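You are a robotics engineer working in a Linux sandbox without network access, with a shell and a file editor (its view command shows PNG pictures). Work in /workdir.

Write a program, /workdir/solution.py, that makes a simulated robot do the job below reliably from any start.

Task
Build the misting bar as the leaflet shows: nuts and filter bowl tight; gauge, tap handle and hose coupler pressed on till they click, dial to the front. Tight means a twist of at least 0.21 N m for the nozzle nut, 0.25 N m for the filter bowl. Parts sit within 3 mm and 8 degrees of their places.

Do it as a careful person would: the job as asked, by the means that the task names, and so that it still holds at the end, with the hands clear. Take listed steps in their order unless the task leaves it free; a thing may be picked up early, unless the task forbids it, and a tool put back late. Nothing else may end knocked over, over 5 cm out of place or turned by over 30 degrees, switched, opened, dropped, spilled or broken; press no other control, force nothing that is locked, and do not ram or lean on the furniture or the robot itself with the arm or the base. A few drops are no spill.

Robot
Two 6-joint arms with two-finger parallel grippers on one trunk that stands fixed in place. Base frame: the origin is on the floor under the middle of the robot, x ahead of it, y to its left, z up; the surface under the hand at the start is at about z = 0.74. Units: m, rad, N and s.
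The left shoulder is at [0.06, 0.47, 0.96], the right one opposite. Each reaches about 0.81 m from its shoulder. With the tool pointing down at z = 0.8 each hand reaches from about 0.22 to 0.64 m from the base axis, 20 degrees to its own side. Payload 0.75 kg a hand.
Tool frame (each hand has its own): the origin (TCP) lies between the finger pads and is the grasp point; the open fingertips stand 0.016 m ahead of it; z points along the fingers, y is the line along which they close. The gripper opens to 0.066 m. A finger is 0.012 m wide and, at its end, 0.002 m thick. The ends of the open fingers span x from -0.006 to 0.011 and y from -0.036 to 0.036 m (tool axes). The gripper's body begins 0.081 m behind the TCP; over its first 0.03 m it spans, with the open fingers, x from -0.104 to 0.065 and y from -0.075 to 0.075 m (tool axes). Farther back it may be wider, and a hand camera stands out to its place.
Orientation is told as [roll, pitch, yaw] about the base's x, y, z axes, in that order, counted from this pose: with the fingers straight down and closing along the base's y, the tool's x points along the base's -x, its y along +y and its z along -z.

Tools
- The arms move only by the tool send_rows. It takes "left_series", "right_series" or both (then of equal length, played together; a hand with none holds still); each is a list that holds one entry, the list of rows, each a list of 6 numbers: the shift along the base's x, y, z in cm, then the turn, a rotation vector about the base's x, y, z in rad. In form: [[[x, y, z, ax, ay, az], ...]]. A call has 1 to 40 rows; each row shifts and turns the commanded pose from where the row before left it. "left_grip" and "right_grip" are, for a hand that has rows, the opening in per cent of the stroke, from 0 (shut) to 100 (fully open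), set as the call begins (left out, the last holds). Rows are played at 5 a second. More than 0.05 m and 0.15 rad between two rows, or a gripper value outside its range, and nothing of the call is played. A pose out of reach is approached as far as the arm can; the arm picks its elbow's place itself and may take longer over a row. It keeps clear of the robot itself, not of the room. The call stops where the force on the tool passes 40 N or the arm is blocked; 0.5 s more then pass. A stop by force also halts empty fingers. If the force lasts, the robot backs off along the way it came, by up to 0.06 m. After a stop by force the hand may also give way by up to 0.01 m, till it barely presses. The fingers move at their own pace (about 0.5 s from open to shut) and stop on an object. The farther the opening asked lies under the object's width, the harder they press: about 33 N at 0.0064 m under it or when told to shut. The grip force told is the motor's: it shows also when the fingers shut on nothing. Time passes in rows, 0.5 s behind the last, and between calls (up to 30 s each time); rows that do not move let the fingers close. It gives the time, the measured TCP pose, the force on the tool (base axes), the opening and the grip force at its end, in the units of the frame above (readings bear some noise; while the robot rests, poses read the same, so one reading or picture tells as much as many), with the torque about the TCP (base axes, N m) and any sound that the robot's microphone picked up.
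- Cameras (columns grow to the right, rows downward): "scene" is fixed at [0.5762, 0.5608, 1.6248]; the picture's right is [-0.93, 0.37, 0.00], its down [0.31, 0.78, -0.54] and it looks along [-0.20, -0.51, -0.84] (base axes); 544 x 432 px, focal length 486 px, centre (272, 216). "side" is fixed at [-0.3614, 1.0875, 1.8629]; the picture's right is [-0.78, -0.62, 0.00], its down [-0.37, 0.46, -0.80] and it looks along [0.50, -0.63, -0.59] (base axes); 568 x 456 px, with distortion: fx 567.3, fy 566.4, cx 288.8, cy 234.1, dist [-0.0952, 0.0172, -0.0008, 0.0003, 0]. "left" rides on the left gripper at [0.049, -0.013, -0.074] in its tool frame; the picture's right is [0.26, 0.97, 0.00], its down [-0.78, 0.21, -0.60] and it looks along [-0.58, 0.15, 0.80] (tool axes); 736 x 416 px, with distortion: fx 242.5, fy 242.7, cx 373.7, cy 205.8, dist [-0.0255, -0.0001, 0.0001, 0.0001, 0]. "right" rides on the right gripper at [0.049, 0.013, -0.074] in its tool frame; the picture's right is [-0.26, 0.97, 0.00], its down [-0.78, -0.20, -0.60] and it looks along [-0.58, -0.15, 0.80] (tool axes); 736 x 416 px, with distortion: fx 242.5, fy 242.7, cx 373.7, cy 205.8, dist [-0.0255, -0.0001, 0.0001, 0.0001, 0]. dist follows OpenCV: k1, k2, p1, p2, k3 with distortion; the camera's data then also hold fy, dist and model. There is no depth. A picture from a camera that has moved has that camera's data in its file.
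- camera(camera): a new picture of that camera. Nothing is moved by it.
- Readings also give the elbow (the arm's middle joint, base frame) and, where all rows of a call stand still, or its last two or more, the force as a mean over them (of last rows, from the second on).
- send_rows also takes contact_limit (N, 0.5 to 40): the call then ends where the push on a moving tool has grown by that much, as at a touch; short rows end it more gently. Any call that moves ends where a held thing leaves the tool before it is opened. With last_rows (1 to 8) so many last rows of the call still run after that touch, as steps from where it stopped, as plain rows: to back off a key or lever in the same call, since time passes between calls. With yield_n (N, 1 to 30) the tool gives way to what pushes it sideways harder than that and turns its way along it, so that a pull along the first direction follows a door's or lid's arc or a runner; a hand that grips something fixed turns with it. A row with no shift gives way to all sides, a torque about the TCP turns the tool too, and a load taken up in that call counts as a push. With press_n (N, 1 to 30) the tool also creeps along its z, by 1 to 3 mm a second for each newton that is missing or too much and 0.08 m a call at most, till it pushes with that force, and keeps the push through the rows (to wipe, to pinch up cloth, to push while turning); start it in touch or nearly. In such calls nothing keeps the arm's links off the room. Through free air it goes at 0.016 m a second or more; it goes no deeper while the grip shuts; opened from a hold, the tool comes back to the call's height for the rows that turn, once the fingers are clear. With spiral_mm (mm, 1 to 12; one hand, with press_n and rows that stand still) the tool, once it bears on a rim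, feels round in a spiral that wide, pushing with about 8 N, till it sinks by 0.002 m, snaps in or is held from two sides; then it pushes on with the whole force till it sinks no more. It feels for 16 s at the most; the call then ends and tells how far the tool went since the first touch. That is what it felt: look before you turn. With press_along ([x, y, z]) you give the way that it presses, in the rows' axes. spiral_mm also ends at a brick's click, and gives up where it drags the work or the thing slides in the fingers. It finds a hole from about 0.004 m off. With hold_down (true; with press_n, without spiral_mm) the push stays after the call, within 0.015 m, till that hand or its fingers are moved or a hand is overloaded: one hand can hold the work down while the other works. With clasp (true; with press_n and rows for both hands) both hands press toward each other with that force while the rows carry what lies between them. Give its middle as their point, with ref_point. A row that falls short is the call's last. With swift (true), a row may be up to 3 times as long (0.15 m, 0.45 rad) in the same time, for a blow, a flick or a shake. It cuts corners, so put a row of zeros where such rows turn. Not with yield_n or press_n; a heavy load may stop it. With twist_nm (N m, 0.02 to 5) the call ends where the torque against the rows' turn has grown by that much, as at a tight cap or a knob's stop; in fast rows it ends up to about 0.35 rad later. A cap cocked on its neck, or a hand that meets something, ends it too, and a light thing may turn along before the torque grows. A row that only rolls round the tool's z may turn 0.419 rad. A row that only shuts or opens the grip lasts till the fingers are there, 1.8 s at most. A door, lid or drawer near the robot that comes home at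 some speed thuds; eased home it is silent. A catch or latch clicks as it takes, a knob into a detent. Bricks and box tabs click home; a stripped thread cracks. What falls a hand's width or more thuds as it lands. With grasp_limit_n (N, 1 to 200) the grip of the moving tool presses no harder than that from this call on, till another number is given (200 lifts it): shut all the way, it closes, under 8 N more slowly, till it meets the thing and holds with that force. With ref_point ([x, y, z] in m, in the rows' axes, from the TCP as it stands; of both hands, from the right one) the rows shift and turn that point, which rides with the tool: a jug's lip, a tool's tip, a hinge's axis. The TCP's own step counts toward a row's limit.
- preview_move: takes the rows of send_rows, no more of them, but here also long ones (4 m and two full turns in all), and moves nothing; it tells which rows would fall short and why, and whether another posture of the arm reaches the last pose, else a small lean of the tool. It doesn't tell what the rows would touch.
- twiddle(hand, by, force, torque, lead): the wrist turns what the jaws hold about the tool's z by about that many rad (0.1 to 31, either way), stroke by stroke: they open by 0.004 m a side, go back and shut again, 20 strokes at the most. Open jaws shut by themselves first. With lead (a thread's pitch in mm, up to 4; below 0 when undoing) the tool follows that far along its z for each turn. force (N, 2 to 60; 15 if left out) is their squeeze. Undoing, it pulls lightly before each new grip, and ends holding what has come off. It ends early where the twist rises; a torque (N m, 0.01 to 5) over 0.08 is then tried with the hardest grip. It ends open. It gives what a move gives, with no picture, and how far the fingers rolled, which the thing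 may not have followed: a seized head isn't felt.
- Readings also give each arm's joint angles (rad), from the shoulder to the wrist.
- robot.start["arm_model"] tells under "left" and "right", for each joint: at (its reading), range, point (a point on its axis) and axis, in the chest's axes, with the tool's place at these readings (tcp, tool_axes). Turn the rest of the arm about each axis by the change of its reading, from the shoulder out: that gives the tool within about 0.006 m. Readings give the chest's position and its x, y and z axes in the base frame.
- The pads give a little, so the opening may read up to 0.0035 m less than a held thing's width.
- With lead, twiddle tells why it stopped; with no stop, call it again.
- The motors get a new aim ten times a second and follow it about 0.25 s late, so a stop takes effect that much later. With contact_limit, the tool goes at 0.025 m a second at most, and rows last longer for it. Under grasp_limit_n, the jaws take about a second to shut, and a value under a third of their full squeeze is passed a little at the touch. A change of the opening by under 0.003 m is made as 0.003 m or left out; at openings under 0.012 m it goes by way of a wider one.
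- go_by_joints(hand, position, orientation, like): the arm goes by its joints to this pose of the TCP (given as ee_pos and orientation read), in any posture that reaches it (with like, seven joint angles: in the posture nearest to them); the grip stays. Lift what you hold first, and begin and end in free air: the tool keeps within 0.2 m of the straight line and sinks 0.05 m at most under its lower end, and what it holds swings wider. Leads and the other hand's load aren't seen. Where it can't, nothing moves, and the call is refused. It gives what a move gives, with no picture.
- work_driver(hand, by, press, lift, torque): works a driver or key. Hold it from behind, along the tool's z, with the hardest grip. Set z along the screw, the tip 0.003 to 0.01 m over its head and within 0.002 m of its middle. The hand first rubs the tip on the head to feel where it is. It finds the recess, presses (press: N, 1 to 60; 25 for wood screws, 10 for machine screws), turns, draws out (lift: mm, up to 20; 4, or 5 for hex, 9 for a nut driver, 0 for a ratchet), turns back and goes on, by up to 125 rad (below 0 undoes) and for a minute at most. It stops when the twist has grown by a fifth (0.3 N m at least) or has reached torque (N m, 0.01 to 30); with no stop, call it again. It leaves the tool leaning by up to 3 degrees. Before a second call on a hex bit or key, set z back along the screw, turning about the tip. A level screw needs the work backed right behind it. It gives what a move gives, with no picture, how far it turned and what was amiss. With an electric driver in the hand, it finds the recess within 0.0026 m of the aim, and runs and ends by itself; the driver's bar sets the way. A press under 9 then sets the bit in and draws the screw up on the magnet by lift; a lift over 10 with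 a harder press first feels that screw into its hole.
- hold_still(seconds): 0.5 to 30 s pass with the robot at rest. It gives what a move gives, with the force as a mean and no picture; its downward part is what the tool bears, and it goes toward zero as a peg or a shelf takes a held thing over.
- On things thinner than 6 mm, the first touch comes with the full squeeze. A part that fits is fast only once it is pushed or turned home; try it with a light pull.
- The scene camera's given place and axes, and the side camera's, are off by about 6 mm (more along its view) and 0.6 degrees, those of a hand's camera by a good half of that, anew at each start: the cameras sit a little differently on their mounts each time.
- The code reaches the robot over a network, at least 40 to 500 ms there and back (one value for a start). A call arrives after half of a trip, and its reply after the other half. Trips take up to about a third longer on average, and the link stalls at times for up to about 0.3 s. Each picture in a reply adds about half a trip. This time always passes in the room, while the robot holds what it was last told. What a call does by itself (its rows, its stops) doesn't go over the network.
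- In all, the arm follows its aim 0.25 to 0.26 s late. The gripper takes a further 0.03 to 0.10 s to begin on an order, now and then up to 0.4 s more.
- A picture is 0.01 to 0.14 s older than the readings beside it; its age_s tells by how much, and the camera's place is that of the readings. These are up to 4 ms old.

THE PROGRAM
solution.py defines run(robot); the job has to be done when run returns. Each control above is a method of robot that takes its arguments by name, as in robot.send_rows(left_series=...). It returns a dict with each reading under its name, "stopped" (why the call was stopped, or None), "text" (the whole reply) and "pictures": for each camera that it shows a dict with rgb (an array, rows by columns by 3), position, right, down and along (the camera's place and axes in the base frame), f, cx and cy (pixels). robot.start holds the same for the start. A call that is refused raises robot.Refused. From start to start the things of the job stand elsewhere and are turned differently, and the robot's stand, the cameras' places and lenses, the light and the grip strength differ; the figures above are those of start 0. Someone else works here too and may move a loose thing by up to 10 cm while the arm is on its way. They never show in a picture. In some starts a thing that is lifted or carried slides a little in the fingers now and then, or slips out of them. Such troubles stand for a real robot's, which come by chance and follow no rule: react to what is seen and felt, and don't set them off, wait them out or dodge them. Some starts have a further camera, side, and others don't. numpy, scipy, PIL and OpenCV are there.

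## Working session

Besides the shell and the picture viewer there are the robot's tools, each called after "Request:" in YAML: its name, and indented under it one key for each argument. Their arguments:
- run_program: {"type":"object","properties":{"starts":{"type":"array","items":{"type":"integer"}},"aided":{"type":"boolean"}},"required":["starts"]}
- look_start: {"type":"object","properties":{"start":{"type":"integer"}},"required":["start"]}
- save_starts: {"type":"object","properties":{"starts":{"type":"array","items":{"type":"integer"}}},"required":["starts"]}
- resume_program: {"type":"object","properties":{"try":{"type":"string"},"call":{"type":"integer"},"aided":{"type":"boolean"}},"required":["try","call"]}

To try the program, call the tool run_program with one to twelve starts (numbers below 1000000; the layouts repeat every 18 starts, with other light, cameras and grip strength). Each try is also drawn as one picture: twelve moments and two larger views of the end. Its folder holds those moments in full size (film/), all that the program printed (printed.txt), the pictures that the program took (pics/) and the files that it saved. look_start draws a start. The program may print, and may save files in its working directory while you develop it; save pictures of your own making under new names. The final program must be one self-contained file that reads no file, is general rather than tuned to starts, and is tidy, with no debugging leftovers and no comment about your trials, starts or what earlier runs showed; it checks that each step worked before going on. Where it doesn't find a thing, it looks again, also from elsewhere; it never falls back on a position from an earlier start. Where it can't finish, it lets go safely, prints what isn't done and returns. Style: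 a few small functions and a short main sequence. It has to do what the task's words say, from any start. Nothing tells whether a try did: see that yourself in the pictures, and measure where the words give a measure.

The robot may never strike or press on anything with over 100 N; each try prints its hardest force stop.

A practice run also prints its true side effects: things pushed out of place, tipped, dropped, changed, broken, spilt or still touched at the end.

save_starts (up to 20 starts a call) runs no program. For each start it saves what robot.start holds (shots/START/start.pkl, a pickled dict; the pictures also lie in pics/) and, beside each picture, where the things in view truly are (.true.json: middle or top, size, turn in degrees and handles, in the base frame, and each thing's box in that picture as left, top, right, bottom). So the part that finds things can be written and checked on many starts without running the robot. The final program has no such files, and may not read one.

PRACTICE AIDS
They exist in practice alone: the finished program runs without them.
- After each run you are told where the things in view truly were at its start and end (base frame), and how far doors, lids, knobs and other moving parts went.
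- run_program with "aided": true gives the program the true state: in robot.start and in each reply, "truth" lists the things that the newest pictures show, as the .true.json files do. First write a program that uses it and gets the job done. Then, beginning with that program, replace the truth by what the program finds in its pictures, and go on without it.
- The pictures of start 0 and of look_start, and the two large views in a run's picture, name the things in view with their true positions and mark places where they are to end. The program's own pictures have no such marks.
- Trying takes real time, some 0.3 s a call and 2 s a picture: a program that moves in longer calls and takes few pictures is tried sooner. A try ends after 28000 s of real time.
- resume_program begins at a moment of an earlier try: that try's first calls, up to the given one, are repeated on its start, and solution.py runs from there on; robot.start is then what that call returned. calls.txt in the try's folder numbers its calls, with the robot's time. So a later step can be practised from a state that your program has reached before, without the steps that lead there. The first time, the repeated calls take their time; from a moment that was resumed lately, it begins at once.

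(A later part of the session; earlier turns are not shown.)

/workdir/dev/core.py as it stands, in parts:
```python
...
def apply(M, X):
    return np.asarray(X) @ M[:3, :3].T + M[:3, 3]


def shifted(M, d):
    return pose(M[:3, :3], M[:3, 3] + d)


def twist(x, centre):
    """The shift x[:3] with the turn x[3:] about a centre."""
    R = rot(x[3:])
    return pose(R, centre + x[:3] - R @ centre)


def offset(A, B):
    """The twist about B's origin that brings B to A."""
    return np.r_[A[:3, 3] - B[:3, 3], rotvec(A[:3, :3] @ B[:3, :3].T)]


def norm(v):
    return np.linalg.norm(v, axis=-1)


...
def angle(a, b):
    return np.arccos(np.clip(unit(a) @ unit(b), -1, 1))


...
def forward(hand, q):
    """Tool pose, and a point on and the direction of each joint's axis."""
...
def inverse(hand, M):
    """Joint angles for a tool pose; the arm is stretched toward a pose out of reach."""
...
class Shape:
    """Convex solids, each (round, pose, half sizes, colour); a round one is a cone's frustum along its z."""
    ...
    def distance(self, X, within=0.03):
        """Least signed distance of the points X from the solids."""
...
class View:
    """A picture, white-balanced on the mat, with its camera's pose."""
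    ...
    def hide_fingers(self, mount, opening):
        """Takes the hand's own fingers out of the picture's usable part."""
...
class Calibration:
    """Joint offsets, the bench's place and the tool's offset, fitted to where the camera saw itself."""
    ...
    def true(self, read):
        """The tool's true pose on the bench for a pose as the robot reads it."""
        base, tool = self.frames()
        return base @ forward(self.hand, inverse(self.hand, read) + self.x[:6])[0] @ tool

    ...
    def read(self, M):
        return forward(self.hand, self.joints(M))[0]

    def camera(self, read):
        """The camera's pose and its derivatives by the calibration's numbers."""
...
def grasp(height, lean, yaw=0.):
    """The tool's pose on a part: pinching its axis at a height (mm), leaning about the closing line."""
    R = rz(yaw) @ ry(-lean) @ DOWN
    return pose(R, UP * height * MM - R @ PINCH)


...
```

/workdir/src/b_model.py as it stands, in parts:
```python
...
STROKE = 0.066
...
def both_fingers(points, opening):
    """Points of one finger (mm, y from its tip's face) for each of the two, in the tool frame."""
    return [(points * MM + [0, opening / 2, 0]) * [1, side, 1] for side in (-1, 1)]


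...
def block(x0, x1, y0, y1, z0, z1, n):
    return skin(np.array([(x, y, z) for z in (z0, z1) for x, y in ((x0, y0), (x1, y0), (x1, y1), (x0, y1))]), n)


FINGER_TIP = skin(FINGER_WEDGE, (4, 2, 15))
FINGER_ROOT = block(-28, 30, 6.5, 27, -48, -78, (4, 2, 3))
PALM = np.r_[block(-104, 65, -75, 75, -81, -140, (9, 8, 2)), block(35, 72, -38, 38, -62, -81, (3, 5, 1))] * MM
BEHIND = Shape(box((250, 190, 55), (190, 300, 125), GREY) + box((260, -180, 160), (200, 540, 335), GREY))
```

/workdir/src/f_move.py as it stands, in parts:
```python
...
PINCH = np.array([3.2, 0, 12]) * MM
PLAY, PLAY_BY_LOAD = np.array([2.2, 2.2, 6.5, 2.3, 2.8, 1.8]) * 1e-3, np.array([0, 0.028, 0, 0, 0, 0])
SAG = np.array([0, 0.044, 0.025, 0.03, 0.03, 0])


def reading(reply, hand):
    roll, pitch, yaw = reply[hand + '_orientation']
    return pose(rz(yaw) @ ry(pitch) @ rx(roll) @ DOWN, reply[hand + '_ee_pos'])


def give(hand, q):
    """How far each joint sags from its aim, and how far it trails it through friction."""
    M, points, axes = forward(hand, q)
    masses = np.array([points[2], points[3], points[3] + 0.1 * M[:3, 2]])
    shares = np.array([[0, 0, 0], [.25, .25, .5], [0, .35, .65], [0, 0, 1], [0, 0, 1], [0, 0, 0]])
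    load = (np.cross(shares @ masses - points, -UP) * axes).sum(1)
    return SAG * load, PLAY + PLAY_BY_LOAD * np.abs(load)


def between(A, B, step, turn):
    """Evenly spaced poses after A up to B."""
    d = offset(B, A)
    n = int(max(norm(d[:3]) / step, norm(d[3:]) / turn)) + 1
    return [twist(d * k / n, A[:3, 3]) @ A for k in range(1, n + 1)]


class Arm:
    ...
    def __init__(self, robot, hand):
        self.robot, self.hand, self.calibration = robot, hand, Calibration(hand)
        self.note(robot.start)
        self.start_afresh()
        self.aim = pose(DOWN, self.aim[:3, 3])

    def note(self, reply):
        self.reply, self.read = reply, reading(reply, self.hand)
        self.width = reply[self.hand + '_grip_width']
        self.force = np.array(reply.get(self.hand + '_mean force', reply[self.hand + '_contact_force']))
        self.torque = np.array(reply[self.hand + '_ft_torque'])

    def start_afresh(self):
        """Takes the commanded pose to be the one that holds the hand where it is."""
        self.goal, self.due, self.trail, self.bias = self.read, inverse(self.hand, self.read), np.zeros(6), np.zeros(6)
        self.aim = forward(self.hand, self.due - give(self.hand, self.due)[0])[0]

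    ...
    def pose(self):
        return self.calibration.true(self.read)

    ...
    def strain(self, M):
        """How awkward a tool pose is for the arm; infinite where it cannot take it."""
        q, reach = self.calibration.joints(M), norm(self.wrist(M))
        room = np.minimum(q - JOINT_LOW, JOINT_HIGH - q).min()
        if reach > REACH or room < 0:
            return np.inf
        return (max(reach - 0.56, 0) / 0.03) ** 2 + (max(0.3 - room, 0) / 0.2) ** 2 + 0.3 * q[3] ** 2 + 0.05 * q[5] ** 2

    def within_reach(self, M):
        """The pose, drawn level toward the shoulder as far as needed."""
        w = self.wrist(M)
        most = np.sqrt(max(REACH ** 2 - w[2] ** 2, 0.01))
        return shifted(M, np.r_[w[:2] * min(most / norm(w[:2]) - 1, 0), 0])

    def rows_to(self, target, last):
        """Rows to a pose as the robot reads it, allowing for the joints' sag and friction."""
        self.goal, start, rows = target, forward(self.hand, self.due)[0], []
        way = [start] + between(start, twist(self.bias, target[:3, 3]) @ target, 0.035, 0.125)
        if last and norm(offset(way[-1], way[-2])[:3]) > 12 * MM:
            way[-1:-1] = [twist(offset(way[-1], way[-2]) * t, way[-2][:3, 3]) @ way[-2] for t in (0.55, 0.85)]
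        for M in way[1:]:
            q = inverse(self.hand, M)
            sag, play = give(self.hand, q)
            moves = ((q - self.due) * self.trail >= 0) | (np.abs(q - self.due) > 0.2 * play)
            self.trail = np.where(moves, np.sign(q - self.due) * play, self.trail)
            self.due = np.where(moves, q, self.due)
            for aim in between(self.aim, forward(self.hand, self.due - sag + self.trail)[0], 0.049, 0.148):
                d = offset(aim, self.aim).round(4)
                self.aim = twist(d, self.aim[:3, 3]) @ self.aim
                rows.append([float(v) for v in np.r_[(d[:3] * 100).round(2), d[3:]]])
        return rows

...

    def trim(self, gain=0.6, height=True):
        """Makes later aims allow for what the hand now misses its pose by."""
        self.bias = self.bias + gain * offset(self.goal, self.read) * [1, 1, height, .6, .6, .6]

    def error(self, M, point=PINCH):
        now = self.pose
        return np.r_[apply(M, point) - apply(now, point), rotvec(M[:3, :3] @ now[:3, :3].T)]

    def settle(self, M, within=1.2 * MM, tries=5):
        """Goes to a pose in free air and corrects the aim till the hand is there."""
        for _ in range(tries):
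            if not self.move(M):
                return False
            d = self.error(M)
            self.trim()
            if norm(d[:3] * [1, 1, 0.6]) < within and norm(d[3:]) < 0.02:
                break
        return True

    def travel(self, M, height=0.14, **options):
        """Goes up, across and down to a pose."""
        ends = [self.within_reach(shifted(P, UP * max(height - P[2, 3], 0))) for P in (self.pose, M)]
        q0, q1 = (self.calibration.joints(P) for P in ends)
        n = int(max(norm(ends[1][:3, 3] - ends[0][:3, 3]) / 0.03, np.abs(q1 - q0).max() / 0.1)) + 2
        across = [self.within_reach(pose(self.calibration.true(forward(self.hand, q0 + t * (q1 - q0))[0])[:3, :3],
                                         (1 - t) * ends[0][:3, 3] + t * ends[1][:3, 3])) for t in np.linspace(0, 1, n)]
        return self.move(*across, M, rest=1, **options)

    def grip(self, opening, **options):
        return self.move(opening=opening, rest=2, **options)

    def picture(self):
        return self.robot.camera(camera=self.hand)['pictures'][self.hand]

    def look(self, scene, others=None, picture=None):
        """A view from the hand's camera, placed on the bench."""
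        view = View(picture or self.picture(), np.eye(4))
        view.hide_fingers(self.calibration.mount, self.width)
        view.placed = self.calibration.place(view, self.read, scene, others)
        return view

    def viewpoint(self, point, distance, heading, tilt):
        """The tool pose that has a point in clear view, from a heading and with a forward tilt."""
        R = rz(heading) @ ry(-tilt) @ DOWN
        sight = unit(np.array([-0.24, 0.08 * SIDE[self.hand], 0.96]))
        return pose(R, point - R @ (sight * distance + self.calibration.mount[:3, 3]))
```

```bash
cd /workdir && cp -r src src_old && python - <<'E'
import re
p='/workdir/src/f_move.py'; s=open(p).read()
s=s.replace('''SAG = np.array([0, 0.044, 0.025, 0.03, 0.03, 0])
''','''SAG = np.array([0, 0.044, 0.025, 0.03, 0.03, 0])
STIFFNESS = np.array([350., 480., 300., 150., 150., 8.])
CRUISE = 0.17


class Setback(Exception):
    """A move or a check did not come off; the step is begun again."""
''')
s=s.replace('''    return SAG * load, PLAY + PLAY_BY_LOAD * np.abs(load)
''','''    return SAG * load, PLAY + PLAY_BY_LOAD * np.abs(load)


def bearing(hand, q):
    """How far each joint's aim must lead for the fingertips to push straight down with one newton."""
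    M, points, axes = forward(hand, q)
    return -np.cross(axes, apply(M, PINCH) - points)[:, 2] / STIFFNESS
''')
s=s.replace('''        self.robot, self.hand, self.calibration = robot, hand, Calibration(hand)
''','''        self.robot, self.hand, self.calibration = robot, hand, Calibration(hand)
        self.clicks, self.parked, self.pushing = 0, False, False
''')
s=s.replace('''        self.torque = np.array(reply[self.hand + '_ft_torque'])
''','''        self.torque = np.array(reply[self.hand + '_ft_torque'])
        self.clicks += any(sound in str(reply.get('heard')) for sound in ('snap', 'click'))
''')
a=s.index('    def rows_to'); b=s.index('    def trim')
s=s[:a]+'''    def rows_to(self, target, last, push):
        """Rows to a pose as the robot reads it, allowing for the joints' sag and friction."""
        self.goal, start, rows = target, forward(self.hand, self.due)[0], []
        way = [start] + between(start, twist(self.bias, target[:3, 3]) @ target, 0.035, 0.125)
        if last and norm(offset(way[-1], way[-2])[:3]) > 12 * MM:
            way[-1:-1] = [twist(offset(way[-1], way[-2]) * t, way[-2][:3, 3]) @ way[-2] for t in (0.55, 0.85)]
        for M in way[1:]:
            q = inverse(self.hand, M)
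            (sag, play), lead = give(self.hand, q), push * bearing(self.hand, q)
            moves = ((q - self.due) * self.trail >= 0) | (np.abs(q - self.due) > (0.8 if push else 0.2) * play)
            self.trail = np.where(moves, np.sign(q - self.due) * play, self.trail)
            if push and not self.pushing:
                self.trail[1:3] = (np.sign(lead) * play)[1:3]
            self.due, self.pushing = np.where(moves, q, self.due), push > 0
            for aim in between(self.aim, forward(self.hand, self.due - sag + self.trail + lead)[0], 0.049, 0.148):
                d = offset(aim, self.aim).round(4)
                self.aim = twist(d, self.aim[:3, 3]) @ self.aim
                rows.append([float(v) for v in np.r_[(d[:3] * 100).round(2), d[3:]]])
        return rows

    def attempt(self, *poses, opening=None, wait=0, rest=0, push=0, **options):
        """Goes through the poses, pushing down with so many newtons; tells whether it was not stopped."""
        rows = sum((self.rows_to(self.calibration.read(M), M is poses[-1], push) for M in poses), [])
        rows, self.parked = [[0.] * 6] * wait + rows + [[0.] * 6] * rest, False
        if opening is not None:
            options[self.hand + '_grip'] = float(np.clip(opening / STROKE * 100, 0, 100))
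        for first in range(0, len(rows), 40):
            self.note(self.robot.send_rows(**{self.hand + '_series': [rows[first:first + 40]]}, **options))
            trace(self, len(rows), push)  # DEV
            if self.reply['stopped'] or 'now the measured one' in self.reply['text']:
                self.start_afresh()
                return False
        return True

    def move(self, *poses, **options):
        if not self.attempt(*poses, **options):
            raise Setback(f"the {self.hand} arm was stopped: {self.reply['stopped']}")

'''+s[b:]
a=s.index('    def settle'); b=s.index('    def viewpoint')
s=s[:a]+'''    def settle(self, M, within=1.2 * MM, tries=5):
        """Goes to a pose in free air and corrects the aim till the hand is there."""
        for _ in range(tries):
            self.move(M)
            d = self.error(M)
            self.trim()
            if norm(d[:3] * [1, 1, 0.6]) < within and norm(d[3:]) < 0.02:
                break

    def sink(self, M, depth, step=3 * MM):
        """Goes down from a pose in steps till the hand meets something; returns the way that is left."""
        lowest = apply(M, PINCH)[2] - depth
        for down in np.linspace(0, depth + 2 * MM, int(depth / step) + 3)[1:]:
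            self.move(shifted(M, -UP * down), rest=2)
            lag = -self.error(shifted(M, -UP * down))[2]
            if self.force[2] > 7 or lag > 6 * MM or (self.force[2] > 4 and lag > 1.5 * MM):
                break
            if apply(self.pose, PINCH)[2] < lowest + 0.5 * MM:
                break
            self.trim(0.3, height=False)
        return apply(self.pose, PINCH)[2] - lowest

    def travel(self, M, **options):
        """Goes up, across and down to a pose."""
        ends = [self.within_reach(shifted(P, UP * max(CRUISE - P[2, 3], 0))) for P in (self.pose, M)]
        q0, q1 = (self.calibration.joints(P) for P in ends)
        n = int(max(norm(ends[1][:3, 3] - ends[0][:3, 3]) / 0.03, np.abs(q1 - q0).max() / 0.1)) + 2
        across = [self.within_reach(pose(self.calibration.true(forward(self.hand, q0 + t * (q1 - q0))[0])[:3, :3],
                                         (1 - t) * ends[0][:3, 3] + t * ends[1][:3, 3])) for t in np.linspace(0, 1, n)]
        self.move(*across, M, rest=1, **options)

    def park(self):
        if not self.parked:
            self.travel(self.calibration.true(pose(DOWN, [0.31, 0.55 * SIDE[self.hand], 1.03])), opening=STROKE)
            self.parked = True

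    def grip(self, opening):
        self.move(opening=opening, rest=2)

    def picture(self):
        return self.robot.camera(camera=self.hand)['pictures'][self.hand]

    def view(self, picture, read, opening):
        """A picture of the hand's camera as a view from where the calibration puts it."""
        view = View(picture, self.calibration.camera(read)[0])
        view.hide_fingers(self.calibration.mount, opening)
        return view

'''+s[b:]
open(p,'w').write(s)

p='/workdir/src/b_model.py'; s=open(p).read()
s=s.replace('''PALM = np.r_[block(-104, 65, -75, 75, -81, -140, (9, 8, 2)), block(35, 72, -38, 38, -62, -81, (3, 5, 1))] * MM''','''PALM = np.r_[block(-104, 65, -75, 75, -81, -140, (9, 8, 2)), block(35, 72, -38, 38, -62, -81, (3, 5, 1)),
             block(-45, 45, -45, 45, -185, -240, (2, 2, 2))] * MM''')
open(p,'w').write(s)
E
cat > src/g_plan.py <<'E'


# ---------------------------------------------------------------- choosing grasps

SPREAD = 15 * MM
LEANS = np.radians([0, 12, 24, 34, 42, 50, 57, 64, 77, 90, 103, 120, 140])


def pinching(point, lean, yaw=0.):
    """The tool's pose when it pinches a point, leaning about the closing line."""
    R = rz(yaw) @ ry(-lean) @ DOWN
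    return pose(R, point - R @ PINCH)


class Grasp:
    """A way to hold a part: the tool's pose on it, the width between the fingers and a price."""

    def __init__(self, G, width, price):
        self.G, self.width, self.price, self.opening = G, width, price, min(width + SPREAD, STROKE)


def grasps(kind):
    return [Grasp(pinching(np.array(point) * MM, lean, yaw) @ pose(p=-UP * shallow), width * MM, price + shallow / (3 * MM))
            for point, yaws, width, price in kind.pinches for yaw in yaws
            for lean in np.r_[LEANS, -LEANS[1:]] for shallow in (0, 2.5 * MM)]


def clearance(M, opening, obstacles):
    """How far the hand keeps from the obstacles; its bulk counts as nearer than the fingertips."""
    tips = np.concatenate(both_fingers(FINGER_TIP, opening))
    bulk = np.concatenate(both_fingers(FINGER_ROOT, opening) + [PALM])
    return min(obstacles.distance(apply(M, tips), 6 * MM), obstacles.distance(apply(M, bulk), 12 * MM) - 6 * MM)


def hand_cost(arm, M, opening, obstacles, way):
    """The cost of the hand's coming to a pose from a point that lies `way` off it."""
    cost = arm.strain(M) + 1.5 * angle(M[:3, 2], -UP) ** 2
    if cost < np.inf:
        cost += 0.5 * arm.strain(shifted(M, way))
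    if cost < np.inf:
        room = min(clearance(shifted(M, t * way), opening, obstacles) for t in (0, 0.5))
        cost += ((6 * MM - room) / (3.5 * MM)) ** 2 if room > 0.3 * MM else np.inf
    return cost


def best_spin(arm, kind, M, grasp, obstacles, taking):
    """The cost of taking a part from a pose, or of putting it there, and that pose in its best spin."""
    options = [(np.inf, M)]
    for spun in M @ kind.spins:
        P = spun @ grasp.G
        if P[2, 2] < -0.4 and abs(P[2, 1]) < 0.3:
            P, way = (P, -0.04 * P[:3, 2]) if taking else (shifted(P, UP * 3 * MM), 0.04 * UP)
            options.append((hand_cost(arm, P, grasp.opening, obstacles, way) + 20 * P[2, 1] ** 2, spun))
    return min(options, key=lambda option: option[0])


def usable(arms, kind, M, obstacles, taking, among=None):
    """For each arm and grasp that will do at a pose of the part, the cost and the pose in its best spin."""
    pairs = among if among is not None else [(arm, grasp) for arm in arms for grasp in kind.grasps]
    costs = {(arm, grasp): best_spin(arm, kind, M, grasp, obstacles, taking) for arm, grasp in pairs}
    return {pair: entry for pair, entry in costs.items() if entry[0] < np.inf}


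def cheapest(takes, puts):
    """The cheapest (cost, arm, grasp, pose from, pose to) that both ends allow."""
    return min([(takes[pair][0] + puts[pair][0] + pair[1].price, *pair, takes[pair][1], puts[pair][1])
                for pair in takes if pair in puts], key=lambda move: move[0], default=(np.inf,))


def resting_places(kind, obstacles):
    """Poses in which a part may be set down on a free part of the mat, or in its holder."""
    spots = sorted((np.array([x, y, 0]) for x in (-0.17, -0.11) for y in np.linspace(-0.24, 0.24, 9)),
                   key=lambda spot: abs(abs(spot[1]) - 0.16) - obstacles.distance(spot[None] + UP * 0.1, 0.2))
    spots = [spot for spot in spots if clutter(obstacles, spot) > 0.05]
    chosen = [next((spot for spot in spots if side(spot[1])), None)
              for side in (lambda y: y > 0.1, lambda y: y < -0.1, lambda y: abs(y) < 0.01)]
    return [pose(R, spot + UP * height - R @ kind.middle) for spot in chosen if spot is not None
            for R, height in kind.rests if kind.steady(R, height)] + kind.holders


def clutter(obstacles, spot):
    """How far from a spot on the mat the nearest thing on it stands."""
    return Shape(obstacles.solids[2:]).distance(spot[None] + UP * 0.01, 0.1)


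def strokes(arms, centre, opening, obstacles):
    """The arm, lean and range of yaws that turn a thing about its upright axis in the longest strokes."""
    options, yaws = [], np.arange(-2 * np.pi, 2 * np.pi, np.pi / 30)
    for arm in arms:
        for lean in np.r_[LEANS[:7], -LEANS[1:7]]:
            poses = [pinching(centre, lean, yaw) for yaw in yaws[:60]]
            fit = [hand_cost(arm, P, opening, obstacles, 0.02 * UP) - 1.5 * lean ** 2 < 3 for P in poses] * 2
            joints, first = [arm.calibration.joints(P) for P in poses] * 2, 0
            for k in range(len(yaws)):
                if not fit[k] or not fit[k - 1] or np.abs(joints[k] - joints[k - 1]).max() > 0.6:
                    first = k
                elif yaws[k] - yaws[first] < 4.9:
                    options.append((np.log(yaws[k] - yaws[first] + 0.01) - 1.2 * abs(lean) - 0.2 * arm.parked,
                                    arm, lean, yaws[k], yaws[first]))
    if not options:
        raise Setback('no arm can turn the part')
    return max(options, key=lambda option: option[0])[1:]
E
```

```text
(no output)
```

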